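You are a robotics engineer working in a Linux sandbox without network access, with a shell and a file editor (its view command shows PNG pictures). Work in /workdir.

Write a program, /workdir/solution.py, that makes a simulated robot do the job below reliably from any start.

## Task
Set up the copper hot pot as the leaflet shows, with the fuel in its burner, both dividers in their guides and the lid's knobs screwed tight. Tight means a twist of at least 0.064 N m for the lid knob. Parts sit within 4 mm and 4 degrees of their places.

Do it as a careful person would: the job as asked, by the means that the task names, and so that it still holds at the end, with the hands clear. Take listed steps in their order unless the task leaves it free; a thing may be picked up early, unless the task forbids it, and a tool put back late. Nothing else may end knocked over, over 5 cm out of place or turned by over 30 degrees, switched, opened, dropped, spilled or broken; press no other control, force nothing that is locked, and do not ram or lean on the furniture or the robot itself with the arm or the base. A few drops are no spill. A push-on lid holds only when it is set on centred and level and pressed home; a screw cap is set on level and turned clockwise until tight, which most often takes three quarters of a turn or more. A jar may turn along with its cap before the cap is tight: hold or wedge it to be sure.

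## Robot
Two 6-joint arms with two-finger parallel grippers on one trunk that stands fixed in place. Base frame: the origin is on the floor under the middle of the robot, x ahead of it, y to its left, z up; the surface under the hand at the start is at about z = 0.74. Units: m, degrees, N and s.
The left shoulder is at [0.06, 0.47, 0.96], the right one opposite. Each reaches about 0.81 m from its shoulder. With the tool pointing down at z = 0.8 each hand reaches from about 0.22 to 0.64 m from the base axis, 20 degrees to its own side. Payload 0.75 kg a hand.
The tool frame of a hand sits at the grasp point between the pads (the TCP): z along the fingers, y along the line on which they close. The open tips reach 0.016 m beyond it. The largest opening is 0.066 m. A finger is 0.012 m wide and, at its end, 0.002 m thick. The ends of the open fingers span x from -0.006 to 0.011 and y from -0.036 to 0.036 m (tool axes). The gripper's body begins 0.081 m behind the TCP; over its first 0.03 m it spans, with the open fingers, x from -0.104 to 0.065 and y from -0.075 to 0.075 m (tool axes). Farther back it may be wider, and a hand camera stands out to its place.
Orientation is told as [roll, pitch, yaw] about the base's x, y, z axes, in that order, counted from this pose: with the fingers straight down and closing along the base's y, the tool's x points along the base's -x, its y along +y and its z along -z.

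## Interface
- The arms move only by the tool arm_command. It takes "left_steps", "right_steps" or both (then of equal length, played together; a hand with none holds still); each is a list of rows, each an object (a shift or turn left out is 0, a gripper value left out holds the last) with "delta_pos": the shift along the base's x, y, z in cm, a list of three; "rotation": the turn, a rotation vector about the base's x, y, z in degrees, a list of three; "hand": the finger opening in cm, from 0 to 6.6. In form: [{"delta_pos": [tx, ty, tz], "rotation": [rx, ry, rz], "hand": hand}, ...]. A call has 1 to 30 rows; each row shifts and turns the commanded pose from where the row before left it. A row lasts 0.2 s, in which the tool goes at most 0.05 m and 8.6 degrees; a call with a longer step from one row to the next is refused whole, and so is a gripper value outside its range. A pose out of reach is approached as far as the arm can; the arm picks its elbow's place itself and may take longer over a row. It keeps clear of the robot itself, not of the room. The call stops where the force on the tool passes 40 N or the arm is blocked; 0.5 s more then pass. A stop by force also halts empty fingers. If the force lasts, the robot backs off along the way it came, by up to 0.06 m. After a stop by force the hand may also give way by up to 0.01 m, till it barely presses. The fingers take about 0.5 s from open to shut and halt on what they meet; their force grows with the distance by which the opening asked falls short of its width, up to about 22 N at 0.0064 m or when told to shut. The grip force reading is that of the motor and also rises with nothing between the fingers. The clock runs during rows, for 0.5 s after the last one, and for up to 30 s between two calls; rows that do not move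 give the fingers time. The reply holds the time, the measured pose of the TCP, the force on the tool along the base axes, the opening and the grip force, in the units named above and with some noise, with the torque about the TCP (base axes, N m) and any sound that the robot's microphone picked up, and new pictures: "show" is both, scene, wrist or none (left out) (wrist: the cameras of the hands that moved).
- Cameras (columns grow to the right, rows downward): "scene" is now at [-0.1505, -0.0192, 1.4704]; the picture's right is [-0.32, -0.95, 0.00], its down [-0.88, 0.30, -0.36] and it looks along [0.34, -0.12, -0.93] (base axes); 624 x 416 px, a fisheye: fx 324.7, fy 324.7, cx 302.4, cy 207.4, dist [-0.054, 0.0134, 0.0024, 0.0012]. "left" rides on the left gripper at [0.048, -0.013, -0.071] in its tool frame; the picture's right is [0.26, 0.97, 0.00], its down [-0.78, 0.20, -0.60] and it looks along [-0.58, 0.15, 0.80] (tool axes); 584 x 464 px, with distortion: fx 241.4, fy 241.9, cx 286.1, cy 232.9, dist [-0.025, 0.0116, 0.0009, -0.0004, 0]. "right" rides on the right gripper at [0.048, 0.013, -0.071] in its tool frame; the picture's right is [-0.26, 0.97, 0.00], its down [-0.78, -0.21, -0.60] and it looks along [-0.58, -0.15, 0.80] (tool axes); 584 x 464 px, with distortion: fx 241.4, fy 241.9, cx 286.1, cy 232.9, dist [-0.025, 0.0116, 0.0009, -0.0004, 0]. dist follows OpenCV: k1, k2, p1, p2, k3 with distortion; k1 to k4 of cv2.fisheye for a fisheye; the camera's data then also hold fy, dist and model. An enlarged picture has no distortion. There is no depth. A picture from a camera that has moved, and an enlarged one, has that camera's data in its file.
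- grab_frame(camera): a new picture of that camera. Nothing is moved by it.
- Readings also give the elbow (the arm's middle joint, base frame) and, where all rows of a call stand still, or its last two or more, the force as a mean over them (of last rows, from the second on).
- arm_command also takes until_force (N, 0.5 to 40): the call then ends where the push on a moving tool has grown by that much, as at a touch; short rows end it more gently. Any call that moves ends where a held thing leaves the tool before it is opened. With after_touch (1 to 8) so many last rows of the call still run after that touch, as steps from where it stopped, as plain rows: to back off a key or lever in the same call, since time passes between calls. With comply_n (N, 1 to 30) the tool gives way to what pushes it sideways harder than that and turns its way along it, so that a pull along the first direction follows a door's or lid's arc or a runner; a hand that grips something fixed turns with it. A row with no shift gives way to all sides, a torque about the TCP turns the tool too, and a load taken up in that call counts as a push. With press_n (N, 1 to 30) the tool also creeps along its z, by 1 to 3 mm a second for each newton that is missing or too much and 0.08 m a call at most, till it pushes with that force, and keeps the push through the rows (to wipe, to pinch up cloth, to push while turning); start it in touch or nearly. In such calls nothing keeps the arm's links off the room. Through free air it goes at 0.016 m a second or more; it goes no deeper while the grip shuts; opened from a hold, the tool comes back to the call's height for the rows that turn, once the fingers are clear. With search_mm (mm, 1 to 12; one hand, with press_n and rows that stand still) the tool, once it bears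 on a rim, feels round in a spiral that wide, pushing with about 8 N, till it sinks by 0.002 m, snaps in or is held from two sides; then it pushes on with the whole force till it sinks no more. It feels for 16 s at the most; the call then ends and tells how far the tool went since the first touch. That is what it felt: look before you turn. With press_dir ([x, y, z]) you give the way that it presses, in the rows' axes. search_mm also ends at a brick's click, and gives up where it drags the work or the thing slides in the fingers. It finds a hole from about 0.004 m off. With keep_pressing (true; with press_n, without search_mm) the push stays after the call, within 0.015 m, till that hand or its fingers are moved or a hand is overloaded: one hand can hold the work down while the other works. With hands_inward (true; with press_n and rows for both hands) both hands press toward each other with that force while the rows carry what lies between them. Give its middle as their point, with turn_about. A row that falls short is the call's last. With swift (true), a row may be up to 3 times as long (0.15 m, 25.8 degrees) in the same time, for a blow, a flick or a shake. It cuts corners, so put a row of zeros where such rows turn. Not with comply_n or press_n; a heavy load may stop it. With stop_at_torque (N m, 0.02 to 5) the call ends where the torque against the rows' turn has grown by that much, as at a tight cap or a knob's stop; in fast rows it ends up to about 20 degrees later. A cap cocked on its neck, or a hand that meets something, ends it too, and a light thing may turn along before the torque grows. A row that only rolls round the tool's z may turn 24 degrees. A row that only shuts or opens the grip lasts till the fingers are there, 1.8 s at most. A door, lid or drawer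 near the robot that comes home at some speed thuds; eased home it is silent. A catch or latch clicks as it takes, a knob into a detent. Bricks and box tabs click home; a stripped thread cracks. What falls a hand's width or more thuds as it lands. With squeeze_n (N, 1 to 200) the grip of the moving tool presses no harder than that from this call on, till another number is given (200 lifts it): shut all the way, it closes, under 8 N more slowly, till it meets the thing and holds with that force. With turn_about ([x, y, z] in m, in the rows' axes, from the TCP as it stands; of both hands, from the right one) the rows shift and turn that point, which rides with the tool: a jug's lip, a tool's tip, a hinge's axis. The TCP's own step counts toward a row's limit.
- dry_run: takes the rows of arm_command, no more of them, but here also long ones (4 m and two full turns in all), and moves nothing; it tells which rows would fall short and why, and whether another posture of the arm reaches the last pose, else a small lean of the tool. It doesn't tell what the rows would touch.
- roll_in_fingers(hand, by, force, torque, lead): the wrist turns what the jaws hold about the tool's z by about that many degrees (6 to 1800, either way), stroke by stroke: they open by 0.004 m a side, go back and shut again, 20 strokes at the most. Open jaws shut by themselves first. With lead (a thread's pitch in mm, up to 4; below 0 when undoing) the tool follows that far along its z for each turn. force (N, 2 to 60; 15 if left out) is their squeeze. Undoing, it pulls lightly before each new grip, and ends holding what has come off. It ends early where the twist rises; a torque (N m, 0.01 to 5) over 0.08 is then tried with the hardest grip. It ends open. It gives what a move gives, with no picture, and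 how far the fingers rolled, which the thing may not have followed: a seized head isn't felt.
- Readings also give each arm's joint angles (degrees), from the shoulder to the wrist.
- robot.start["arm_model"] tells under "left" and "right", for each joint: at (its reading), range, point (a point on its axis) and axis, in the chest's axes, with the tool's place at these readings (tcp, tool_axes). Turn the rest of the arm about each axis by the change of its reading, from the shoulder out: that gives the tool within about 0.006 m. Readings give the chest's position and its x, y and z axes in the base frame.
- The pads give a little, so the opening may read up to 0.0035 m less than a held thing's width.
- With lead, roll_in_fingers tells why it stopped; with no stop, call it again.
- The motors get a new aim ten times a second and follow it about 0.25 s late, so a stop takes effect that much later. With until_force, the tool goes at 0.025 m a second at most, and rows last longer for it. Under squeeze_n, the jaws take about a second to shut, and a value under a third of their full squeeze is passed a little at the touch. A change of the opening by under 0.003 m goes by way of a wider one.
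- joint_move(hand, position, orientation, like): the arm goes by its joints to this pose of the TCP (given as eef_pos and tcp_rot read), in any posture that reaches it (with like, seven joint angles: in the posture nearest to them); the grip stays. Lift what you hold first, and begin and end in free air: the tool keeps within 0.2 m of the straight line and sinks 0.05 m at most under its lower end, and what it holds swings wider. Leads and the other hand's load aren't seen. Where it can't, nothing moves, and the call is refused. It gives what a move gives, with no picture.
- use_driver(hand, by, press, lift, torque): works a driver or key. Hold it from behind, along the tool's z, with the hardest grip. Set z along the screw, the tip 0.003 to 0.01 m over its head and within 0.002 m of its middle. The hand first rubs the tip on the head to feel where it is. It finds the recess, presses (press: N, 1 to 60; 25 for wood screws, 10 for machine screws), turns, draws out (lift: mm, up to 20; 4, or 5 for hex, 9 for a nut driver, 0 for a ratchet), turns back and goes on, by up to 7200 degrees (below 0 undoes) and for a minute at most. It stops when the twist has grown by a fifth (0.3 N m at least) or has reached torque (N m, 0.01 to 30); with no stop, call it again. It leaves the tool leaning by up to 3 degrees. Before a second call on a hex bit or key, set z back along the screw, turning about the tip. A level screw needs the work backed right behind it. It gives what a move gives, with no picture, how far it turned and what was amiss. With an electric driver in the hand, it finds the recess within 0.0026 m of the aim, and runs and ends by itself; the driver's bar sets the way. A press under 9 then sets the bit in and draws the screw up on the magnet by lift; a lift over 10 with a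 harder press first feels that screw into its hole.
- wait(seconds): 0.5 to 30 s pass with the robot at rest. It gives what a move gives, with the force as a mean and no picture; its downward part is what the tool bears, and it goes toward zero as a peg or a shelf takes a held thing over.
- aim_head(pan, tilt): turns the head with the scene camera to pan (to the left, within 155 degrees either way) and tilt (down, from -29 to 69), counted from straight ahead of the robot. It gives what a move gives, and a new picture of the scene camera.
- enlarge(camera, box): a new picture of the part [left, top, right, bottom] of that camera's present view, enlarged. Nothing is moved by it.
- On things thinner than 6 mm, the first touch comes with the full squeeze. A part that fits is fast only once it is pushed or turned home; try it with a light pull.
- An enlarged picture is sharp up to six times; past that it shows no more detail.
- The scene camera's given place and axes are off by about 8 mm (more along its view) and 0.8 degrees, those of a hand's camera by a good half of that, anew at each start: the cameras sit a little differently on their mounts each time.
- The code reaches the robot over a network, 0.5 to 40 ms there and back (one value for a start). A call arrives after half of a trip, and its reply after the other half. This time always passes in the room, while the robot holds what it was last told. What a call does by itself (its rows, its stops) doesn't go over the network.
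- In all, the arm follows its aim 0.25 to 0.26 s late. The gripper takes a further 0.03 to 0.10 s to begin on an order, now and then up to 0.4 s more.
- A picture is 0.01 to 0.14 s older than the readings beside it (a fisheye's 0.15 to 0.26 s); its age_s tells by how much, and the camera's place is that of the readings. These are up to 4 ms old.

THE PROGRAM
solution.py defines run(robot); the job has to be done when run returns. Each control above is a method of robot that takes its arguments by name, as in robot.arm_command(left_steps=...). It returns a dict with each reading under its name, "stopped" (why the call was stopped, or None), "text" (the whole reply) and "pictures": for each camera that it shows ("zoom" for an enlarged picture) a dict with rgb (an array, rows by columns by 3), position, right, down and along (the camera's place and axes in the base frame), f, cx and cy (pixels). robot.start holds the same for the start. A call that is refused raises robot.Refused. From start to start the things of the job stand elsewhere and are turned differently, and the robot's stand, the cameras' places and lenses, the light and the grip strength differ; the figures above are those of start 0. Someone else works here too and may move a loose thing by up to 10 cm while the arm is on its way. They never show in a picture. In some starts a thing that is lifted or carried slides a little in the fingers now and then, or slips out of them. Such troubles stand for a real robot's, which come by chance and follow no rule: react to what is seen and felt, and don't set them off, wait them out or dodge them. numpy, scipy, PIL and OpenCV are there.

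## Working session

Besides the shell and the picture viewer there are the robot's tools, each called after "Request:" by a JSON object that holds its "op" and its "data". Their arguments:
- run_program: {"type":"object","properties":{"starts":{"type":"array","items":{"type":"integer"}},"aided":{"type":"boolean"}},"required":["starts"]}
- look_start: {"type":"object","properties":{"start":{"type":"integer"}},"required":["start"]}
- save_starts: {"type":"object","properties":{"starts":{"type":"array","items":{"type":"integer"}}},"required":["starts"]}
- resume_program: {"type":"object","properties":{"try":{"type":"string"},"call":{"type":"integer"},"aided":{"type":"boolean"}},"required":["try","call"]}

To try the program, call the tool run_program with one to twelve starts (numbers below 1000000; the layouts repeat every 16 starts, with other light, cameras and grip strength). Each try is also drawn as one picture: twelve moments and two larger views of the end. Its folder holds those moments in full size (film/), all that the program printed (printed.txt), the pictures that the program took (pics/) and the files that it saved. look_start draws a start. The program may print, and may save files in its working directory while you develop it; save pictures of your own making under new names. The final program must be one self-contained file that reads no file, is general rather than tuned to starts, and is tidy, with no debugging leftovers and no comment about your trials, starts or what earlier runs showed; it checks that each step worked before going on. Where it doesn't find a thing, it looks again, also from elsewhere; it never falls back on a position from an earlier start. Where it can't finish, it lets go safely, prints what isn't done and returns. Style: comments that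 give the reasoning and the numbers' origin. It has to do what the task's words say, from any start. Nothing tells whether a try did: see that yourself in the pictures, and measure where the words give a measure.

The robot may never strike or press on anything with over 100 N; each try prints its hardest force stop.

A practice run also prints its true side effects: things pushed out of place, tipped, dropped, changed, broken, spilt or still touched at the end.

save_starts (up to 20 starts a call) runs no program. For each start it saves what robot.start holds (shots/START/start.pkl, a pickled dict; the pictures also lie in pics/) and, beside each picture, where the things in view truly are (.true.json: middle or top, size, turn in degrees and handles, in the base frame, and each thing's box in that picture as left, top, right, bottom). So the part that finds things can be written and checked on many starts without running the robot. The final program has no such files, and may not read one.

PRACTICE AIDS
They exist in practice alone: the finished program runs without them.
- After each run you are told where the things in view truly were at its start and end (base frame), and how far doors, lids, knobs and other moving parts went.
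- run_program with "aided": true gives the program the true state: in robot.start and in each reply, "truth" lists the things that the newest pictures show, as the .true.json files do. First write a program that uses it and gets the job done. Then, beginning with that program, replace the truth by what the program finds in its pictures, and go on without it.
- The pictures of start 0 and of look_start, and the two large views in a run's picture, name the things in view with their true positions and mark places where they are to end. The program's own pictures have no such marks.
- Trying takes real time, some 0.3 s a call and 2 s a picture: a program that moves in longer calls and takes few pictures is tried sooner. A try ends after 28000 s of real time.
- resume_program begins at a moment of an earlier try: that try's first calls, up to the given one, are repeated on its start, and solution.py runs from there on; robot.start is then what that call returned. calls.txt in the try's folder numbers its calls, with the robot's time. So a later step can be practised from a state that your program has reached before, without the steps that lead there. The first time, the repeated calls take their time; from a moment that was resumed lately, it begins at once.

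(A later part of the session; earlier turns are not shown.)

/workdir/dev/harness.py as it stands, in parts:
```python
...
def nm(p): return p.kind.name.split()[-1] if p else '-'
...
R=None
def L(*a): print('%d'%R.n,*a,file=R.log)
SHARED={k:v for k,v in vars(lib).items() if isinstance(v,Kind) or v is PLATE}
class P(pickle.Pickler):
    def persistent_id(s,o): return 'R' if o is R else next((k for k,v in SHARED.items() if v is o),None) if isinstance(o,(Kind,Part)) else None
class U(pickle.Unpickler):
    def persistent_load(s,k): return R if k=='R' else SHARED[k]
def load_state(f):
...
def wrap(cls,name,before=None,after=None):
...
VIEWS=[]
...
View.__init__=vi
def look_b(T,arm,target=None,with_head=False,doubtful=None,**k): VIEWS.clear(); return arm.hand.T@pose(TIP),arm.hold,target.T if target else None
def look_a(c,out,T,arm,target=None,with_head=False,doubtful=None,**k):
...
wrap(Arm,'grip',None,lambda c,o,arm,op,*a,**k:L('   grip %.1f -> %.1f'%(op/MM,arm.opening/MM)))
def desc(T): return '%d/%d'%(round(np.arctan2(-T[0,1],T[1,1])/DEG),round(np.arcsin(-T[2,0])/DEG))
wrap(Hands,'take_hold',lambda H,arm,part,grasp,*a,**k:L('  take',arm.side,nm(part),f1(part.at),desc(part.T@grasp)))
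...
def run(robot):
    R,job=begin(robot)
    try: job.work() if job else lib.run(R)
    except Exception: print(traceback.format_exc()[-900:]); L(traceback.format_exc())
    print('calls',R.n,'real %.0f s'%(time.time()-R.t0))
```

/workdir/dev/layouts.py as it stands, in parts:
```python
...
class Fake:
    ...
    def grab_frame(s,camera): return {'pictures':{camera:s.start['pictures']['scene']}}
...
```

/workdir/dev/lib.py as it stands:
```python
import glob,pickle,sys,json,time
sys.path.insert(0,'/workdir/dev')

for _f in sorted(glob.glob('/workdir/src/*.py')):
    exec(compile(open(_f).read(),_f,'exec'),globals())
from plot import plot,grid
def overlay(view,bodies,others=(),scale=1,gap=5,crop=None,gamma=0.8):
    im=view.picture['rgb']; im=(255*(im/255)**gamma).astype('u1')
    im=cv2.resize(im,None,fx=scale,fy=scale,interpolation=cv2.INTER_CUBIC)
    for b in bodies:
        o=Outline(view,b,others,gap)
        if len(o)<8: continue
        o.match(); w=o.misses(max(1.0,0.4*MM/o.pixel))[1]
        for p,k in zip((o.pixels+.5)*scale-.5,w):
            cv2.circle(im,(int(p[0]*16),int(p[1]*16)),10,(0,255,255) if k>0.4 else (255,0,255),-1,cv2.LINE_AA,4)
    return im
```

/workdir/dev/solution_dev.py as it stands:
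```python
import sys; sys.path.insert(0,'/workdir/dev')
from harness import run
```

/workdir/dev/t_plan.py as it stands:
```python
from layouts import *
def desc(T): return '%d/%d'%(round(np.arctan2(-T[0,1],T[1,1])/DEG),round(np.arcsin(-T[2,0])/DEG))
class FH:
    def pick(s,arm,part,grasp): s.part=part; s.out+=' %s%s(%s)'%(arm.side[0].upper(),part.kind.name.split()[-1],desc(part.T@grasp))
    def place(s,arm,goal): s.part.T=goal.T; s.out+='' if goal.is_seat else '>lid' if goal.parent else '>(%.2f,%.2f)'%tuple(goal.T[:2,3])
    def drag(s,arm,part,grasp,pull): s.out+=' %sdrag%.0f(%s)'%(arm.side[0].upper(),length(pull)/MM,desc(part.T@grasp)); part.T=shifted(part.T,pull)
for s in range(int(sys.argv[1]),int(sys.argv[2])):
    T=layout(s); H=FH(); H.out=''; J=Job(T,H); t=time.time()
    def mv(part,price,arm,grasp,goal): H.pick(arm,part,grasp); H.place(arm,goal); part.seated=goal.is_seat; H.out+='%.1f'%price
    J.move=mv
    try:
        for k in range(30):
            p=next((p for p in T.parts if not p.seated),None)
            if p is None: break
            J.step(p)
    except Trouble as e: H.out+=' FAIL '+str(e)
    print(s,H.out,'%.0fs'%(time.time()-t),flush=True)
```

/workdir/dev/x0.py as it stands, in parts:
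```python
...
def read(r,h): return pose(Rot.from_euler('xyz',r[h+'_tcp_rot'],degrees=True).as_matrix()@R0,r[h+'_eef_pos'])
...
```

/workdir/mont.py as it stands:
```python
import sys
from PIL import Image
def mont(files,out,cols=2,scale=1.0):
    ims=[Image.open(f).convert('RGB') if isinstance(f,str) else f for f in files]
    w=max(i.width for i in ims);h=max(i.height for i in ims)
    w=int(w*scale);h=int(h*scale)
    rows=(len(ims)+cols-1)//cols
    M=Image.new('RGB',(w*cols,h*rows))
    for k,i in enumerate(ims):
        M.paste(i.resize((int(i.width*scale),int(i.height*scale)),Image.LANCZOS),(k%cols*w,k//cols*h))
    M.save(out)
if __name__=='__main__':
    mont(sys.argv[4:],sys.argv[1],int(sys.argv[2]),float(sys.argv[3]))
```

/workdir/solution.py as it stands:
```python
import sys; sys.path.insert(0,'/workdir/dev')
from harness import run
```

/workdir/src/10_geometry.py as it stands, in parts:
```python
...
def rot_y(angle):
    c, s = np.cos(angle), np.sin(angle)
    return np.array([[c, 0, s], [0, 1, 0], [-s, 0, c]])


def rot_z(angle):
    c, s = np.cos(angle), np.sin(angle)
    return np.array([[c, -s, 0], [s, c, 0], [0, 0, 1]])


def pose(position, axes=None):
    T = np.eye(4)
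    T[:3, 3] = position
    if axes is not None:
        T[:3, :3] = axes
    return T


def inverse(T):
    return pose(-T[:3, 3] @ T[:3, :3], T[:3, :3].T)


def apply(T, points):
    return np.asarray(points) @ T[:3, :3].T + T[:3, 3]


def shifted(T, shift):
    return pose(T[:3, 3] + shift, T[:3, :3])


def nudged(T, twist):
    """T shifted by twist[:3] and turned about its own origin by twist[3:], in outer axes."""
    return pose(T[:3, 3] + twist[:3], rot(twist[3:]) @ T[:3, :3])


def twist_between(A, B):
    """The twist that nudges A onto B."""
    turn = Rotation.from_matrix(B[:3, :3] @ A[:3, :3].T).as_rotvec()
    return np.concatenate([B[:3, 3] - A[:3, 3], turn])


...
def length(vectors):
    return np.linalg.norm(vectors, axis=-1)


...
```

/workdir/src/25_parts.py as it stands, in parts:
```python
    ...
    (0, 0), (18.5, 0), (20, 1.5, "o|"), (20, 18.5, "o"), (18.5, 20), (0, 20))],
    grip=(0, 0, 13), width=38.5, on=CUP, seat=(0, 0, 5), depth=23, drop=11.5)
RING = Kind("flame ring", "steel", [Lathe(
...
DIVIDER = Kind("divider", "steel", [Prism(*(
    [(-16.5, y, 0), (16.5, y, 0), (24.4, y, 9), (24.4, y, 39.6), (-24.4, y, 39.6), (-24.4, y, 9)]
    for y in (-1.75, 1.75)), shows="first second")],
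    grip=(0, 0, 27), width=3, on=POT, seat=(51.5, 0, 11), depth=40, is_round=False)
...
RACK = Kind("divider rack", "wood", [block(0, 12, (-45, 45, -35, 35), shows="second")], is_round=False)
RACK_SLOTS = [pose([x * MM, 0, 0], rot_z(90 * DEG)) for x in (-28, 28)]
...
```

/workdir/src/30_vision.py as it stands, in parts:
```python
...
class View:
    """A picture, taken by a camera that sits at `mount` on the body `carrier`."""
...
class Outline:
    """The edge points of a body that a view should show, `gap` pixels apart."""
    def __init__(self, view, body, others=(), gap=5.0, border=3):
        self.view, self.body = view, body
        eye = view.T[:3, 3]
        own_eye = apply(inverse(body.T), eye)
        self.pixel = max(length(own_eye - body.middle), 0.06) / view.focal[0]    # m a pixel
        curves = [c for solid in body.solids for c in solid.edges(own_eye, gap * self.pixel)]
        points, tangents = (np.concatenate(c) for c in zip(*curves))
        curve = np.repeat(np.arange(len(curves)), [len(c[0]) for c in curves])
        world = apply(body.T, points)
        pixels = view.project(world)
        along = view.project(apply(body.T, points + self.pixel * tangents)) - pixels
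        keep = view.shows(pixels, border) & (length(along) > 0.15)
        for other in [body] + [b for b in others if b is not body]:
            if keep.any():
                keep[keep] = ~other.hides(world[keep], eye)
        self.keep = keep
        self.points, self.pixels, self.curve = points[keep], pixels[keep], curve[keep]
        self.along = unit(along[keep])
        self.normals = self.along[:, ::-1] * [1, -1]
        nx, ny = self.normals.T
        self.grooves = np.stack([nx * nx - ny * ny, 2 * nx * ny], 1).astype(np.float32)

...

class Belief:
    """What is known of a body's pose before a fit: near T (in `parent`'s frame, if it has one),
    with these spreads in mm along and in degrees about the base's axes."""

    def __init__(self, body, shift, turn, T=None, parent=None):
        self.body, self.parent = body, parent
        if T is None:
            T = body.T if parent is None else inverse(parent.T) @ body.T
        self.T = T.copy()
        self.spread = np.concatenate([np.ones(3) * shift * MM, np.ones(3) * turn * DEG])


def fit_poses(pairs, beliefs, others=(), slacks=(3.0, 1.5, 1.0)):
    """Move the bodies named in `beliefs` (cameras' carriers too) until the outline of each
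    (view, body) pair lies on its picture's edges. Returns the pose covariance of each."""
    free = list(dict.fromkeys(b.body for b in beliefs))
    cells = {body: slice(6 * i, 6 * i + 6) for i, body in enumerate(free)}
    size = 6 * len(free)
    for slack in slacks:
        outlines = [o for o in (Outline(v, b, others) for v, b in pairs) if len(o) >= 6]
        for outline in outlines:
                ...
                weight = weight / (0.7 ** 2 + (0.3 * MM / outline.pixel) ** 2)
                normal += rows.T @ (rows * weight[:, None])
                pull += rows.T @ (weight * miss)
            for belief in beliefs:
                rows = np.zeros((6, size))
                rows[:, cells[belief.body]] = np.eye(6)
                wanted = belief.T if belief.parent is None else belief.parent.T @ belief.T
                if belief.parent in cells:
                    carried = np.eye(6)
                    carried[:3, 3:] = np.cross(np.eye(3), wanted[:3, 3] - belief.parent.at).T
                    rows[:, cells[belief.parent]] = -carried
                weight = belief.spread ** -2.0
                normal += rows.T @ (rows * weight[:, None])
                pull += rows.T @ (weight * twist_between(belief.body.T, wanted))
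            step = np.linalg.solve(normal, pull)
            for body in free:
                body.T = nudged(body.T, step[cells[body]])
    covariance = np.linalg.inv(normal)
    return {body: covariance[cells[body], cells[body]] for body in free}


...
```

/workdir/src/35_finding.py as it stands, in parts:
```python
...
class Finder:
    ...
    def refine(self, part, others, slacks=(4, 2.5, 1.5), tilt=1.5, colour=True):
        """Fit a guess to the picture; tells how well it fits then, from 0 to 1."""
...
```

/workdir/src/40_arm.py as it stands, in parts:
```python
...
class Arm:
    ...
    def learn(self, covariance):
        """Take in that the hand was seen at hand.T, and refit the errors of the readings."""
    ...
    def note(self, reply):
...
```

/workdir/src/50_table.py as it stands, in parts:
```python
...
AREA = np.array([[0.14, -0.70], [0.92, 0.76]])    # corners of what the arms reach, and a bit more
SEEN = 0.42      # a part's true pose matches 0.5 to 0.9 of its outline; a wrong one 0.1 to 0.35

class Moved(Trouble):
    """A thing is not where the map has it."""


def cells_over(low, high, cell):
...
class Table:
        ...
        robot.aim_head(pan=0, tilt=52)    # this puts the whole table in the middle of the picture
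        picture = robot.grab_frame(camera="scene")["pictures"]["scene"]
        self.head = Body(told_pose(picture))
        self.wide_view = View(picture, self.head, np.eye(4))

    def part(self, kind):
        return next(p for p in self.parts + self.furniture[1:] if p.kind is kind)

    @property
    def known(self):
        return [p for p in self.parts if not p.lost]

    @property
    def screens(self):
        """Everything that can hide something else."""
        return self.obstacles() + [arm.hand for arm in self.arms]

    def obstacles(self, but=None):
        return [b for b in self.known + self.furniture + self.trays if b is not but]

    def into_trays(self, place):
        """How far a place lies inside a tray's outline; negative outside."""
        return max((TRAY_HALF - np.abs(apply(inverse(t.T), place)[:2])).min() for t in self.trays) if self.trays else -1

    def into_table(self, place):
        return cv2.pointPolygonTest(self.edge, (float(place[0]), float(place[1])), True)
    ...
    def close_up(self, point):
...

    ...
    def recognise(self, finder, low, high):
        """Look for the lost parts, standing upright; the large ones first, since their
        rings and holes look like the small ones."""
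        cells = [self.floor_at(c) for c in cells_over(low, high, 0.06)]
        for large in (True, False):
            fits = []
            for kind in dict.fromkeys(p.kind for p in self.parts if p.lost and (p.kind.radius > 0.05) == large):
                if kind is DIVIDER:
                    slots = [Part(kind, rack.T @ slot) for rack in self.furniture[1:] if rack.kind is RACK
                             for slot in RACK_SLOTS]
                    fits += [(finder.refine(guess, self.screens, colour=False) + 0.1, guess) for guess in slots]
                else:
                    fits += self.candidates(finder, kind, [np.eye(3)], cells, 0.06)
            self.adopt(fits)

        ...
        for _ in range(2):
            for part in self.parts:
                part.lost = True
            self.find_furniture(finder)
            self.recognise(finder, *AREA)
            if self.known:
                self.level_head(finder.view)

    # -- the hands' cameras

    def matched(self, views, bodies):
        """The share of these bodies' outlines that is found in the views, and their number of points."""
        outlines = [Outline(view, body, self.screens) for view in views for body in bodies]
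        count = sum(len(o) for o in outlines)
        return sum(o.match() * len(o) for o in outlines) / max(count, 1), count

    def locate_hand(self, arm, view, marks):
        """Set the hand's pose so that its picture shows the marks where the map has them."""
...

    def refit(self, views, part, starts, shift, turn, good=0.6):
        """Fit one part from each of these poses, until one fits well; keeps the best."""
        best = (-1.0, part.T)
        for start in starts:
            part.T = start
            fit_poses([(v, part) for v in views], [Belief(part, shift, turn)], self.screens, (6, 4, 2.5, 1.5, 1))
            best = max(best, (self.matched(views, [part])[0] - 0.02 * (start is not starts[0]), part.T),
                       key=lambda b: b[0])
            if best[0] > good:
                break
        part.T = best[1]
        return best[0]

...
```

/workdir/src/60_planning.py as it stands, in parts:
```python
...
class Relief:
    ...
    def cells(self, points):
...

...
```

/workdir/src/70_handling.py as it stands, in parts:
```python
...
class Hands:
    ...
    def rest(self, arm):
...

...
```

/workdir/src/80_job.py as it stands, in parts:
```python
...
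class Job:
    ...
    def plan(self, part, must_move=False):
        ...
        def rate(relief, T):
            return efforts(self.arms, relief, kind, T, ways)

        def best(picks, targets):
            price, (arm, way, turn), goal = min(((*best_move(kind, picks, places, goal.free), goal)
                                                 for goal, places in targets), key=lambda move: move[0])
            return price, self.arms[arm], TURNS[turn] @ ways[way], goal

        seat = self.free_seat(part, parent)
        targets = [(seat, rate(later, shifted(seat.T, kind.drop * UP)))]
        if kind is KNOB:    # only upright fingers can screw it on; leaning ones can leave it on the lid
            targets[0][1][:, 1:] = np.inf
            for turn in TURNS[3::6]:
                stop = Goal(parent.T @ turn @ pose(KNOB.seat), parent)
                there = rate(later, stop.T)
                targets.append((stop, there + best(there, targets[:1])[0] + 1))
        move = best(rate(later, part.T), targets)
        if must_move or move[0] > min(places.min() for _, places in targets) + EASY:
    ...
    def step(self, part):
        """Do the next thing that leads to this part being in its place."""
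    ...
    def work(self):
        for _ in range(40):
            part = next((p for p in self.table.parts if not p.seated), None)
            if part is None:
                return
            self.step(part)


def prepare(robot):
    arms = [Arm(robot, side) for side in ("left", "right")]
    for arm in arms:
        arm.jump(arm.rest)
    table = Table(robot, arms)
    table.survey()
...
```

```bash
cd /workdir; cat runs/016_start0/log.txt | grep -v "^ \|Traceback" | cut -c1-190
```

```text
16    look hand[5.5 -3.8 2.5] 2.6d
18    look hand[0.2 -1.2 -0.3] 0.5d
20    look hand[-1.9 1.6 0.7] 0.3d
22    look hand[-1.2 0.3 0.8] 0.1d
24    look hand[0.3 1.1 -0.8] 0.4d
27    look hand[11.7 3.1 -0.2] 4.2d
29    look hand[0.5 2.0 1.4] 0.3d
31    look hand[-4.8 -1.0 0.1] 0.1d
33    look hand[0.3 -0.7 -0.3] 0.2d
35    look hand[-0.9 -0.1 0.2] 0.1d
36 STEP base t=85 real=106
36   take left base [380.2 23.9 739.8] -113/10
39    look hand[-0.1 -0.3 -0.6] 0.4d | base m0.61 d[-0.2 -0.4 0.1]
41    look hand[0.6 0.7 0.3] 0.2d | base m0.54 d[0.1 0.7 -0.2]
43    look hand[-0.0 -0.6 -0.4] 0.2d | base m0.49 d[-0.1 -0.4 -0.0]
44    grip 0.0 -> 4.3
48    grip 16.5 -> 16.8
51    look hand[0.0 0.0 0.0] 0.0d | base m0.44/0.50 d[-0.2 -1.2 -0.8] | base m0.44/0.50 tilt1.5
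52 STEP base t=114 real=136
53 STEP cup t=115 real=137
53   take right cup [311.8 -129.4 744.7] -14/10
58    look hand[0.6 0.0 -0.2] 0.1d | cup m0.73 d[-0.2 -0.0 0.2]
60    look hand[-0.0 0.0 0.3] 0.4d | cup m0.58 d[-0.2 -0.1 0.2]
62    settle True 2 [0.2 -0.4 0.4] 0.4d
64    look hand[0.0 0.0 0.1] 0.1d | cup m0.43 d[0.1 0.1 0.1]
66    settle True 2 [-0.2 -0.4 0.3] 0.2d
67    grip 0.0 -> 49.5
69    look hand[-0.3 -0.1 -0.1] 0.1d | cup m0.50 tilt0.3 dh[-0.7 -0.1 -0.1] 0.3d
69   lower cup on base True [316.5 53.3 745.2]
72    look hand[0.9 0.7 -1.5] 0.2d | base m0.54/0.57 d[0.4 0.4 0.4] | cup m0.48/0.60 tilt1.7 dh[0.0 -0.1 0.0] 0.6d rel[-0.5 -2.0 37.1] err[0.5 0.0 0.1] tt2
75    look hand[-0.7 -0.3 0.1] 0.3d | base m0.53/0.54 d[-0.3 -0.1 0.2] | cup m0.51/0.65 tilt0.7 dh[-0.0 0.1 -0.0] 0.1d rel[-0.7 -1.7 25.3] err[0.3 -0.7 0.3] tt0
81    settle True 6 [0.1 0.3 0.3] 0.2d
83    look hand[0.3 0.1 0.1] 0.1d | base m0.53/0.54 d[0.0 -0.1 -0.0] | cup m0.40/0.63 tilt0.9 dh[-0.1 -0.3 1.6] 0.8d rel[1.1 0.7 24.8] err[1.1 -0.3 -1.2] tt0
87    settle True 4 [0.3 -0.2 -0.2] 0.2d
89    look hand[0.0 0.1 0.1] 0.2d | base m0.54/0.53 d[-0.1 0.0 0.1] | cup m0.52/0.73 tilt0.7 dh[0.1 0.2 -1.5] 0.8d rel[-0.1 -0.2 27.4] err[0.9 -0.2 0.4] tt1
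92    look hand[-0.1 -0.1 0.2] 0.1d | base m0.50/0.54 d[-0.0 0.1 -0.0] | cup m0.50/0.76 tilt0.2 dh[-0.1 -0.1 -0.0] 0.4d rel[0.7 -0.9 13.4] err[0.7 0.1 0.4] tt0
94    grip 64.0 -> 63.6
97    look hand[0.3 0.2 -0.5] 0.1d | base m0.58/0.58 d[0.4 0.1 -0.3] | cup m0.57/0.64 tilt0.6 rel[0.9 -0.3 12.9] err[-0.1 -0.3 -0.1] tt0
98 STEP tablet t=176 real=207
98   take right tablet [296.9 -197.6 745.1] 14/-10
100    look hand[-0.0 -0.1 0.6] 0.3d | tablet m0.84 d[0.2 -0.2 -0.4]
102    look hand[0.2 -0.3 0.0] 0.2d | tablet m0.76 d[-0.2 0.0 0.2]
104    look hand[-0.7 -0.2 0.0] 0.2d | tablet m0.75 d[-0.0 -0.1 0.0]
108    settle True 4 [0.2 0.1 0.7] 0.1d
109    grip 0.0 -> 38.2
111    look hand[0.7 0.2 -0.5] 0.2d | tablet m0.70 tilt4.0 dh[0.1 -0.5 0.0] 3.7d
111   lower tablet on - False [310.0 -130.0 745.0]
113    look hand[-0.3 -0.2 -0.1] 0.3d | tablet m0.75 tilt1.2 dh[-0.2 -0.4 0.7] 0.5d
115    look hand[0.5 0.3 -0.1] 0.2d | tablet m0.77 tilt0.5 dh[0.1 0.2 -0.3] 0.3d
117    look hand[0.2 0.0 -0.1] 0.1d | tablet m0.77 tilt0.2 dh[0.1 0.1 -0.3] 0.3d
119    grip 51.5 -> 51.5
121    look hand[-0.7 -0.0 0.6] 0.2d | tablet m0.87 tilt0.7
122 STEP tablet t=207 real=241
122   take left tablet [310.2 -130.3 744.8] -45/29
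127    look hand[-1.2 0.2 -0.8] 0.3d | tablet m0.67 d[-0.2 -0.2 0.2]
129    look hand[0.0 -0.3 0.5] 0.2d | tablet m0.63 d[0.1 0.0 -0.0]
130    settle True 1 [-0.7 -0.0 -1.0] 0.3d
132    look hand[0.5 -0.1 0.0] 0.1d | tablet m0.62 d[0.1 -0.1 -0.1]
142    settle True 10 [0.1 0.3 -0.0] 0.3d
143    grip 0.0 -> 38.2
145    look hand[-1.0 -0.3 -0.3] 0.3d | tablet m0.75 tilt0.4 dh[-1.0 0.3 -0.3] 0.9d
145   lower tablet on cup True [317.8 53.3 750.6]
148    look hand[1.0 0.4 -0.3] 0.4d | cup m0.69/0.67 d[-0.3 -0.0 0.0] | tablet m0.66/0.68 tilt0.8 dh[0.1 0.1 0.4] 0.8d rel[2.9 0.7 45.3] err[0.9 0.7 -0.7] tt1
151    look hand[0.2 -0.3 0.2] 0.1d | cup m0.70/0.67 d[-0.1 -0.1 0.1] | tablet m0.66/0.68 tilt0.5 dh[0.1 -0.0 -0.2] 0.2d rel[0.6 -0.0 28.9] err[0.6 -0.0 -0.1] tt1
157    settle True 6 [0.2 0.2 -0.0] 0.3d
159    look hand[-0.2 0.2 0.0] 0.2d | cup m0.70/0.68 d[0.0 -0.0 -0.0] | tablet m0.65/0.71 tilt0.1 dh[-0.1 -0.0 0.1] 0.6d rel[-0.1 0.3 28.9] err[0.9 0.3 -0.1] tt0
162    look hand[-0.2 0.1 0.2] 0.1d | cup m0.73/0.69 d[0.1 0.1 -0.1] | tablet m0.78/0.75 tilt0.5 dh[-0.0 -0.1 0.1] 1.0d rel[-0.5 0.6 11.2] err[0.5 0.6 0.2] tt1
164    grip 51.5 -> 41.3
167    look hand[0.2 -0.0 -0.2] 0.4d | cup m0.77/0.75 d[0.1 -0.2 0.0] | tablet m0.58/0.60 tilt3.9 rel[0.5 1.2 0.2] err[-0.5 0.2 0.2] tt0
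168 STEP ring t=275 real=306
168   take right ring [383.1 -149.7 744.9] -14/10
173    look hand[-0.1 -0.3 -0.1] 0.2d | ring m0.75 d[0.3 0.2 0.1]
175    look hand[0.2 0.4 0.2] 0.1d | ring m0.65 d[0.0 0.2 0.1]
177    settle True 2 [-0.6 -0.7 -1.3] 0.3d
179    look hand[0.4 -0.1 -0.1] 0.3d | ring m0.59 d[0.0 -0.2 -0.0]
180    grip 0.0 -> 31.6
182    look hand[-0.2 -0.1 1.5] 0.8d | ring m0.60 tilt1.3 dh[-0.1 0.2 -0.2] 0.5d
182   lower ring on cup True [317.7 53.1 766.6]
185    look hand[0.3 0.5 -0.5] 0.2d | cup m0.51/0.60 d[0.4 0.3 -0.0] | ring m0.58/0.70 tilt0.7 dh[-0.0 0.1 -0.1] 0.4d rel[-0.3 -3.5 42.2] err[0.7 -0.5 0.2] tt1
188    look hand[-0.2 -0.3 0.2] 0.2d | cup m0.36/0.49 d[-0.1 -0.3 -0.0] | ring m0.60/0.68 tilt0.4 dh[0.0 -0.0 0.3] 0.1d rel[-0.3 -1.4 28.9] err[-0.3 0.6 -0.1] tt1
200    settle False 12 [-0.4 -1.3 -1.8] 0.3d
202    look hand[-0.0 -0.3 -0.4] 0.1d | cup m0.47/0.50 d[-0.4 -0.0 -0.1] | ring m0.58/0.75 tilt0.8 dh[0.0 -0.0 0.1] 0.2d rel[-0.2 -1.6 27.8] err[0.8 0.4 -0.2] tt1
214    settle False 12 [0.5 -0.7 -0.1] 0.1d
216    look hand[-0.2 0.4 0.4] 0.1d | cup m0.56/0.50 d[0.1 0.0 0.1] | ring m0.60/0.67 tilt0.6 dh[0.0 0.0 -0.0] 0.1d rel[-0.1 -0.3 30.2] err[-0.1 0.7 0.2] tt1
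219    look hand[0.2 -0.0 -0.2] 0.2d | cup m0.79/0.31 d[-0.1 0.5 0.0] | ring m0.55/0.78 tilt0.7 dh[-0.0 0.0 -0.0] 0.1d rel[0.4 -0.6 18.4] err[0.4 0.4 0.4] tt1
221    grip 45.0 -> 45.2
224    look hand[0.1 0.0 -0.0] 0.1d | cup m0.00/0.27 d[0.2 0.3 -0.1] | ring m0.64/0.77 tilt0.6 rel[-0.3 -1.4 18.1] err[-0.3 -1.4 0.1] tt0
225 STEP stand t=342 real=371
225   take left stand [324.2 379.6 744.6] -75/1
229    look hand[1.0 0.5 0.5] 0.3d | stand m0.68 d[0.4 0.2 0.2]
231    look hand[0.5 -1.2 0.4] 0.4d | stand m0.56 d[0.4 -0.3 -0.1]
233    look hand[-0.0 -0.0 -0.4] 0.3d | stand m0.51 d[0.2 -0.2 0.1]
235    settle True 2 [0.4 0.0 0.4] 0.3d
236    grip 0.0 -> 3.1
238    look hand[0.0 0.0 0.0] 0.0d | stand m0.62 tilt1.0 dh[-0.5 0.9 1.4] 0.9d
238   lower stand on base True [317.0 53.7 745.5]
242    look hand[0.2 0.9 -0.0] 0.2d | base m0.64/0.64 d[-0.4 -0.3 0.2] | stand m0.81/0.78 tilt0.9 dh[0.1 0.2 -0.1] 3.0d rel[-0.9 3.7 79.6] err[0.1 0.7 1.6] tt1
245    look hand[-0.1 0.2 -0.5] 0.3d | base m0.58/0.61 d[0.1 -0.1 0.0] | stand m0.63/0.39 tilt2.7 dh[2.0 2.2 0.9] 3.3d rel[-1.3 0.6 41.9] err[-1.3 1.6 -0.1] tt1
257    settle False 12 [-0.8 1.1 0.3] 0.2d
259    look hand[0.8 -0.0 0.1] 0.7d | base m0.56/0.65 d[0.0 0.3 0.0] | stand m0.47/0.37 tilt2.9 dh[0.7 -0.0 6.1] 2.7d rel[0.4 1.2 39.0] err[0.4 1.2 -7.0] tt2
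263    settle True 4 [-0.2 0.2 1.2] 0.2d
265    look hand[0.3 -0.2 -0.2] 0.1d | base m0.54/0.64 d[0.1 -0.0 0.0] | stand m0.47/0.30 tilt3.1 dh[2.9 1.9 3.4] 3.9d rel[-1.1 1.2 42.4] err[-0.1 3.2 -10.6] tt4
268    settle True 3 [0.4 0.0 0.7] 0.3d
270    look hand[-0.5 -0.6 0.9] 0.6d | base m0.54/0.57 d[-0.2 -0.2 -0.3] | stand m0.75/0.77 tilt6.8 dh[-5.5 -4.2 -10.2] 7.3d rel[1.0 -2.7 57.7] err[1.0 -0.7 1.7] tt7
273    settle True 3 [0.3 -0.1 -0.2] 0.3d
275    look hand[-0.7 0.9 -0.8] 0.5d | base m0.57/0.63 d[0.3 0.1 0.4] | stand m0.60/0.43 tilt1.7 dh[1.2 1.7 1.2] 4.2d rel[-0.5 1.7 42.5] err[-0.5 1.7 -0.5] tt1
281    settle True 6 [-0.1 0.1 0.6] 0.1d
284    look hand[0.2 -0.1 0.5] 0.6d | base m0.52/0.64 d[0.1 0.2 -0.3] | stand m0.50/0.63 tilt3.0 dh[-1.3 -3.5 -1.6] 4.3d rel[-0.3 -0.1 34.0] err[-0.3 -0.1 -1.0] tt3
287    settle False 3 [0.1 -0.9 0.4] 0.3d
289    look hand[-0.0 0.2 0.1] 0.3d | base m0.56/0.63 d[-0.1 -0.2 -0.0] | stand m0.71/0.68 tilt0.1 dh[-0.3 0.2 -1.0] 0.2d rel[0.8 -0.3 32.6] err[-0.2 -0.3 0.6] tt0
291    grip 15.6 -> 16.0
294    look hand[-0.1 -0.5 -0.4] 0.1d | base m0.56/0.62 d[0.2 -0.0 -0.3] | stand m0.55/0.66 tilt0.3 rel[1.0 -0.3 32.0] err[-0.0 -0.3 0.0] tt0
295 STEP pot t=427 real=459
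295   take left pot [500.1 289.2 745.5] -77/0
297    look hand[-1.2 -0.5 -0.3] 0.5d | pot m0.67 d[0.4 -1.6 -0.2]
299    look hand[0.5 0.1 0.3] 0.5d | pot m0.69 d[0.0 -0.5 0.1]
301    settle True 2 [-0.1 -0.9 0.0] 0.3d
303    look hand[0.0 -0.0 0.0] 0.1d | pot m0.61 d[0.1 -0.1 0.0]
304    grip 0.0 -> 47.2
306    look hand[1.2 0.0 -0.5] 0.3d | pot m0.60 tilt0.5 dh[0.1 0.1 -0.1] 0.2d
306   lower pot on stand True [318.1 53.3 804.3]
309    look hand[0.7 0.5 -1.0] 0.3d | stand m0.00/0.47 d[-1.0 0.6 0.0] | pot m0.65/0.49 tilt0.1 dh[-0.0 -0.1 -0.1] 0.1d rel[2.4 -0.8 113.6] err[1.4 0.2 0.6] tt0
312    look hand[-0.1 -0.7 1.5] 0.2d | stand m0.00/0.34 d[0.9 0.7 -0.0] | pot m0.65/0.48 tilt0.4 dh[-0.0 0.0 0.0] 0.1d rel[1.5 -4.8 102.1] err[-0.5 -0.8 2.1] tt0
312    settle False 0 [1.3 -5.3 4.6] 0.3d
314    look hand[-0.4 0.3 0.3] 0.1d | stand m0.00/0.32 d[-0.0 -0.0 -0.0] | pot m0.65/0.49 tilt0.5 dh[0.0 -0.0 0.0] 0.1d rel[1.2 -4.6 102.3] err[-0.8 -0.6 2.3] tt0
314    settle False 0 [0.8 -5.1 4.8] 0.3d
316    look hand[0.1 0.0 -0.2] 0.1d | stand m0.00/0.33 d[0.0 0.1 0.0] | pot m0.65/0.49 tilt0.4 dh[-0.0 0.0 -0.0] 0.1d rel[1.2 -4.6 102.2] err[-0.8 -0.6 2.2] tt0
316    settle False 0 [0.9 -5.1 4.7] 0.3d
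318    look hand[0.0 0.0 -0.1] 0.0d | stand m0.00/0.33 d[-0.1 -0.1 -0.0] | pot m0.65/0.49 tilt0.4 dh[-0.0 -0.0 0.0] 0.0d rel[1.4 -4.5 102.1] err[0.4 -0.5 2.1] tt0
318    settle False 0 [1.1 -4.9 4.6] 0.3d
320    look hand[-0.0 0.1 0.0] 0.0d | stand m0.00/0.28 d[0.0 0.0 0.0] | pot m0.66/0.49 tilt0.4 dh[0.0 0.0 -0.0] 0.0d rel[1.3 -4.4 102.1] err[0.3 -0.4 2.1] tt0
320    settle False 0 [1.0 -4.9 4.6] 0.3d
323    look hand[-0.2 -0.2 0.0] 0.3d | stand m0.00/0.00 d[-0.0 -0.0 -0.0] | pot m0.65/0.48 tilt1.6 dh[0.2 0.9 -3.0] 0.6d rel[3.2 -4.2 93.9] err[-0.8 -0.2 1.9] tt1
323    settle False 0 [4.1 -5.7 9.4] 1.6d
325    look hand[-0.1 0.1 0.0] 0.0d | stand m0.00/0.21 d[0.0 0.0 0.0] | pot m0.64/0.48 tilt1.6 dh[-0.0 0.1 -0.0] 0.0d rel[3.2 -4.2 93.9] err[0.2 -1.2 1.9] tt2
325    settle False 0 [4.0 -5.7 9.5] 1.6d
327    look hand[-0.0 0.0 -0.1] 0.1d | stand m0.00/0.14 d[-0.0 -0.4 -0.0] | pot m0.64/0.47 tilt1.6 dh[-0.0 0.1 -0.0] 0.0d rel[3.2 -3.7 93.8] err[0.2 -0.7 1.8] tt2
327    settle False 0 [4.1 -5.2 9.4] 1.6d
329    grip 61.5 -> 61.2
332    look hand[1.0 0.0 -0.4] 0.2d | stand m0.00/0.00 d[0.2 -0.8 0.0] | pot m0.73/0.49 tilt0.1 rel[0.1 0.7 86.9] err[0.1 0.7 1.9] tt0
333 STEP divider t=467 real=511
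333   take left divider [355.9 208.3 745.0] -90/10
335    look hand[0.4 -1.0 1.2] 0.8d | divider m0.67 d[0.0 0.7 -0.1]
337    look hand[-0.4 1.2 0.1] 0.5d | divider m0.57 d[0.1 0.0 0.0]
338    settle True 1 [0.1 -0.7 0.3] 0.5d
340    look hand[-0.2 0.3 -0.8] 0.6d | divider m0.57 d[-0.2 0.1 0.1]
344    settle True 4 [-0.6 0.4 -0.2] 0.4d
345    grip 0.0 -> 3.1
347    look hand[0.5 -0.3 -1.2] 1.5d | divider m0.63 tilt2.1 dh[0.3 0.2 1.4] 1.3d
347   lower divider on pot True [329.6 104.6 816.3]
350    look hand[0.4 0.9 -0.1] 0.6d | pot m0.71/0.57 d[-0.4 -0.6 0.5] | divider m0.69/0.75 tilt0.3 dh[-0.4 -0.3 -1.0] 1.1d rel[12.0 52.5 97.1] err[1.0 0.5 -1.9] tt1
353    look hand[0.2 -1.0 0.4] 0.6d | pot m0.62/0.56 d[0.5 0.2 -0.3] | divider m0.75/0.52 tilt1.0 dh[0.7 -0.4 -1.6] 0.1d rel[12.2 49.3 16.4] err[0.2 0.3 -0.6] tt0
357    settle True 4 [0.3 0.1 -0.2] 0.4d
359    look hand[-0.1 0.2 -0.3] 0.1d | pot m0.62/0.57 d[0.0 -0.0 -0.0] | divider m0.75/0.48 tilt0.1 dh[0.0 -0.1 -0.0] 0.1d rel[11.8 50.4 15.9] err[0.8 0.4 -0.1] tt1
362    look hand[-0.2 0.3 -0.2] 0.1d | pot m0.48/0.56 d[0.7 -0.6 -0.3] | divider m0.59/0.37 tilt0.9 dh[-1.7 -0.0 0.7] 1.0d rel[11.2 47.0 -28.0] err[-0.8 -3.0 -1.0] tt0
364    grip 16.0 -> 16.0
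367    look hand[0.4 0.2 0.6] 0.3d | pot m0.54/0.57 d[-0.0 -0.1 0.1] | divider m0.63/0.45 tilt0.5 rel[11.5 47.2 -28.5] err[-0.5 -2.8 -1.5] tt0
368 STEP divider t=510 real=557
368   take left divider [300.2 210.6 745.1] -91/0
370    look hand[-0.3 -1.3 -0.1] 0.4d | divider m0.67 d[-0.2 -0.6 -0.1]
372    look hand[0.0 0.0 0.0] 0.0d | divider m0.41 d[-0.2 -0.6 0.1]
373    settle True 1 [-0.2 0.4 0.1] 0.6d
375 TROUBLE the divider is not where it was
375    look hand[0.0 0.0 0.0] 0.0d | divider m0.27 d[0.0 0.1 0.0]
lib.Moved: the divider is not where it was
```

```bash
cd /workdir
cd runs/016_start0; python3 ../../mont.py ../../pics/m.png 1 1 look_0245.jpg look_0259.jpg;  python3 ../../mont.py ../../pics/m2.png 3 1 look_0370.jpg look_0372.jpg look_0375.jpg
```

```text
(no output)
```

View /workdir/pics/m.png

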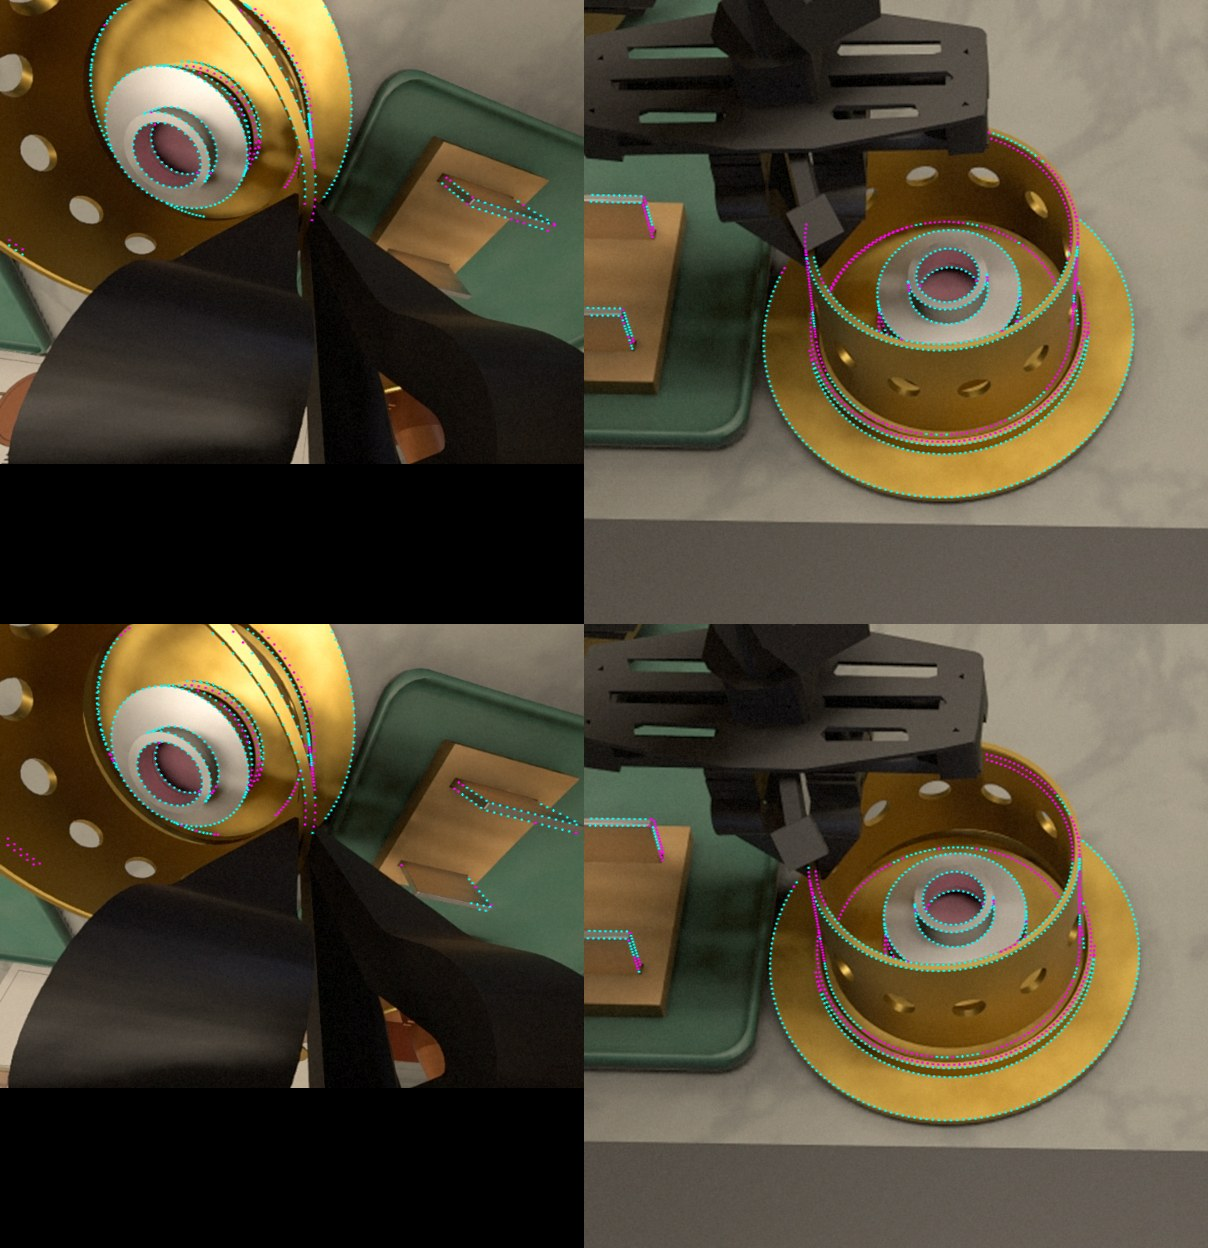

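View /workdir/pics/m2.png

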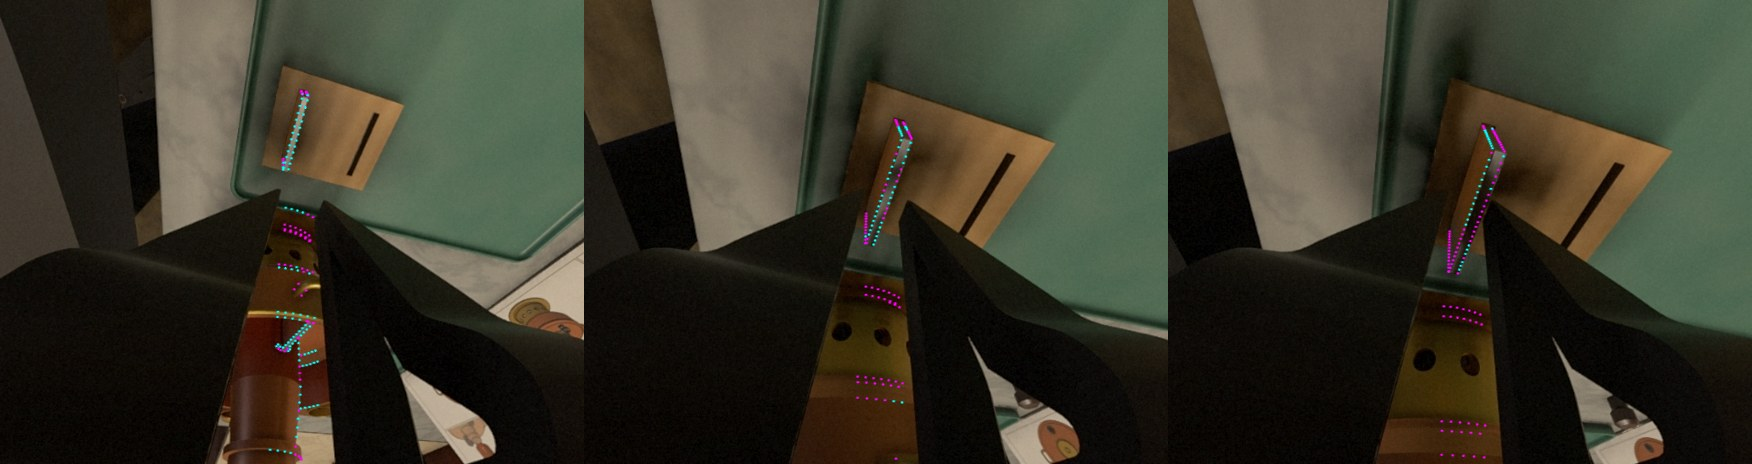

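```bash
cd /workdir; grep look runs/016_start5/log.txt | grep cup | head -2; python3 - <<'EOF'
p='/workdir/src/30_vision.py'; s=open(p).read()
a=s.index("class Belief:"); b=s.index("def fit_poses")
s=s[:a]+'''def carried(lever):
    """The matrix that turns a body's twist into the twist at a point `lever` away."""
    matrix = np.eye(6)
    matrix[:3, 3:] = np.cross(np.eye(3), lever).T
    return matrix


class Belief:
    """What is known of a body's pose before a fit: near T (in `parent`'s frame, if it has one),
    with these spreads in mm along and in degrees about the axes of the pose `frame`."""

    def __init__(self, body, shift, turn, T=None, parent=None, frame=None):
        self.body, self.parent = body, parent
        if T is None:
            T = body.T if parent is None else inverse(parent.T) @ body.T
        self.T = T.copy()
        frame = pose(body.at) if frame is None else frame
        spread = np.concatenate([np.ones(3) * shift * MM, np.ones(3) * turn * DEG])
        self.whiten = np.kron(np.eye(2), frame[:3, :3].T) @ carried(frame[:3, 3] - body.at) / spread[:, None]


'''+s[b:]
s=s.replace('''                    carried = np.eye(6)
                    carried[:3, 3:] = np.cross(np.eye(3), wanted[:3, 3] - belief.parent.at).T
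                    rows[:, cells[belief.parent]] = -carried
                weight = belief.spread ** -2.0
                normal += rows.T @ (rows * weight[:, None])
                pull += rows.T @ (weight * twist_between(belief.body.T, wanted))
''','''                    rows[:, cells[belief.parent]] = -carried(wanted[:3, 3] - belief.parent.at)
                rows = belief.whiten @ rows
                normal += rows.T @ rows
                pull += rows.T @ belief.whiten @ twist_between(belief.body.T, wanted)
''')
s=s.replace("        self.keep = keep\n","").replace("        curve = np.repeat(np.arange(len(curves)), [len(c[0]) for c in curves])\n","").replace("self.points, self.pixels, self.curve = points[keep], pixels[keep], curve[keep]","self.points, self.pixels = points[keep], pixels[keep]")
open(p,'w').write(s)

p='/workdir/src/50_table.py'; s=open(p).read()
a=s.index("    def refit(")
s=s[:a]+'''    def refit(self, views, part, starts, shift, turn, frame=None):
        """Fit one part from each of these poses, until one fits well; keeps the best. The first
        is the expected one, and is first tried with a narrow search, which cannot stray."""
        best = (-1.0, part.T)
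        for tries, start in enumerate(starts[:1] + starts):
            part.T = start
            fit_poses([(v, part) for v in views], [Belief(part, shift, turn, frame=frame)], self.screens,
                      (6, 4, 2.5, 1.5, 1) if tries else (2, 1.4, 1))
            best = max(best, (self.matched(views, [part])[0] - 0.02 * min(tries, 2), part.T), key=lambda b: b[0])
            if best[0] > 0.6:
                break
        part.T = best[1]
        return best[0]

    def locate_held(self, arm, views):
        """A part may slide along the pads or pivot between them."""
        pivot = arm.hand.T @ pose(TIP)
        slides = [(0, z, a) for z in (0, 4, 8, -4) for a in (0, -7, 7)] + [(-4, 0, 0), (4, 0, 0)]
        starts = [pivot @ pose([x * MM, 0, z * MM], rot_y(a * DEG)) @ pose(-TIP) @ arm.hold for x, z, a in slides]
        match = self.refit(views, arm.held, starts, (2.5, 0.5, 2.5), (1.5, 4, 1.5), pivot)
        if match > SEEN - 0.1:
            arm.hold = inverse(arm.hand.T) @ arm.held.T
        arm.held.T = arm.hand.T @ arm.hold
        return Belief(arm.held, (1.5, 0.4, 1.5), (1, 2, 1), parent=arm.hand, frame=pivot)

    def look(self, arm, target=None, with_head=False, doubtful=None):
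        """Measure the hand, what it holds and the parts near it against each other.

        target must be seen where the map has it; doubtful is a part that may be well off its pose.
        """
        picture = self.robot.grab_frame(camera=arm.side)["pictures"][arm.side]
        view = View(picture, arm.hand, arm.mount)
        tips = apply(arm.hand.T, TIP)
        views = [view] + ([self.close_up((tips + 2 * target.centre) / 3)] if with_head else [])
        marks = [p for p in self.known + self.racks if p not in (arm.held, doubtful) and length(p.at - tips) < 0.4]
        located = self.locate_hand(arm, view, marks)
        beliefs = [Belief(arm.hand, 3, 1) if located else Belief(arm.hand, 2, 0.5)]
        if arm.held:
            beliefs.append(self.locate_held(arm, views))
        if doubtful:
            tilts = [nudged(doubtful.T, np.r_[0, 0, rise, rot_z(a)[:, 0] * rise / doubtful.kind.radius])
                     for rise in (3 * MM, 6 * MM) for a in np.arange(4) * np.pi / 2]
            self.refit(views, doubtful, [doubtful.T, shifted(doubtful.T, 6 * MM * UP)] + tilts, 3, 4)
            beliefs.append(Belief(doubtful, 3, 4))
        outlines = [Outline(v, p, self.screens) for v in views for p in marks]
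        pairs = [(o.view, o.body) for o in outlines if o.match() > 0.25 or (o.body is target and len(o))]
        beliefs += [Belief(p, (1.2, 1.2, 0.4), (0.4, 0.4, 1.5), p.anchor)
                    for p in dict.fromkeys(body for _, body in pairs)]
        pairs += [(v, p) for v in views for p in (arm.held, doubtful) if p]
        covariance = fit_poses(pairs, beliefs, self.screens, (2, 1.4, 1))[arm.hand]
        if arm.held:
            arm.hold = inverse(arm.hand.T) @ arm.held.T
        if located or (with_head and arm.held):
            arm.learn(covariance)
        arm.note(arm.reply)
        if target:
            match, count = self.matched(views, self.stack if target.seated else [target])
            if count > 25 and match < GONE:
                raise Moved(f"the {target.kind.name} is not where it was")
        return views
'''
s=s.replace("\n\n\nclass Moved","\nGONE = 0.22\n\n\nclass Moved")
s=s.replace('''    @property
    def screens''','''    @property
    def stack(self):
        return [p for p in self.parts if p.seated]

    @property
    def racks(self):
        return [thing for thing in self.furniture if thing.kind is RACK]

    @property
    def screens''')
s=s.replace('''for rack in self.furniture[1:] if rack.kind is RACK
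                             for slot in RACK_SLOTS]''','''for rack in self.racks for slot in RACK_SLOTS]''').replace("self.parts + self.furniture[1:] if","self.parts if")
s=s.replace('''    # -- the hands' cameras
''','''    def update(self):
        """Check the map against new pictures, and find again what has moved."""
        finder = self.finder(*AREA)
        for part in self.known:
            if not part.seated and all(part is not arm.held for arm in self.arms):
                part.lost = finder.refine(part, self.screens, colour=part.kind is not DIVIDER) < SEEN
                part.anchor = part.T
        self.recognise(finder, *AREA)

    # -- the hands' cameras
''')
open(p,'w').write(s)

p='/workdir/src/25_parts.py'; s=open(p).read()
s=s.replace("seat=(0, 0, 5), depth=23, drop=11.5","seat=(0, 0, 4), depth=24, drop=14")
open(p,'w').write(s)

p='/workdir/src/80_job.py'; s=open(p).read()
s=s.replace('''            self.step(part)

''','''            try:
                self.step(part)
            except Moved:
                for arm in self.arms:
                    self.hands.rest(arm)
                self.table.update()

''')
s=s.replace("rate(later, shifted(seat.T, kind.drop * UP))","rate(later, shifted(seat.T, (kind.drop + MM) * UP))")
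open(p,'w').write(s)

p='/workdir/dev/harness.py'; s=open(p).read()
s=s.replace("def persistent_id(s,o): return 'R' if o is R else","def persistent_id(s,o): return 'R' if o is R else 'big' if isinstance(o,np.ndarray) and o.size>200000 else")
s=s.replace("return R if k=='R' else SHARED[k]","return R if k=='R' else SHARED.get(k)")
s=s.replace("**k): VIEWS.clear(); return","**k): VIEWS.clear(); P(open('pre_%04d.pkl'%(R.n+1+with_head),'wb')).dump((T,arm,target,with_head,doubtful,k)); return")
s=s.replace("    L(s)\n","    L(s)\n    if not getattr(R,'replay',0): pickle.dump(([dict(v.picture,rgb=cv2.imencode('.png',v.picture['rgb'],[16,1])[1]) for v in views],R.truth),open('pic_%04d.pkl'%R.n,'wb'))\n")
s=s.replace("def desc(T)","""wrap(Arm,'play',lambda arm,*a,**k:(arm.q,arm.aim),lambda c,o,arm,aims,*a,**k:pickle.dump(dict(n=R.n,side=arm.side,q0=c[0],aim0=c[1],aims=np.array(aims),q=arm.q,load=arm.load,held=nm(arm.held),force=arm.reply[arm.side+'_contact_force'],torque=arm.reply[arm.side+'_torque']),open('trace.pkl','ab')))
def desc(T)""")
s=s.replace("print(traceback.format_exc()[-900:])","print(traceback.format_exc()[-300:])")
open(p,'w').write(s)
EOF
ls runs/016_start0/state*
```

```text
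38    look hand[-3.5 4.6 -0.4] 2.3d | cup m0.04 d[0.3 0.4 -0.2]
runs/016_start0/state_0036_85.1.pkl
runs/016_start0/state_0052_114.3.pkl
runs/016_start0/state_0053_115.3.pkl
runs/016_start0/state_0098_176.0.pkl
runs/016_start0/state_0122_206.6.pkl
runs/016_start0/state_0168_274.9.pkl
runs/016_start0/state_0225_342.5.pkl
runs/016_start0/state_0295_427.3.pkl
runs/016_start0/state_0333_466.9.pkl
runs/016_start0/state_0368_509.5.pkl
```

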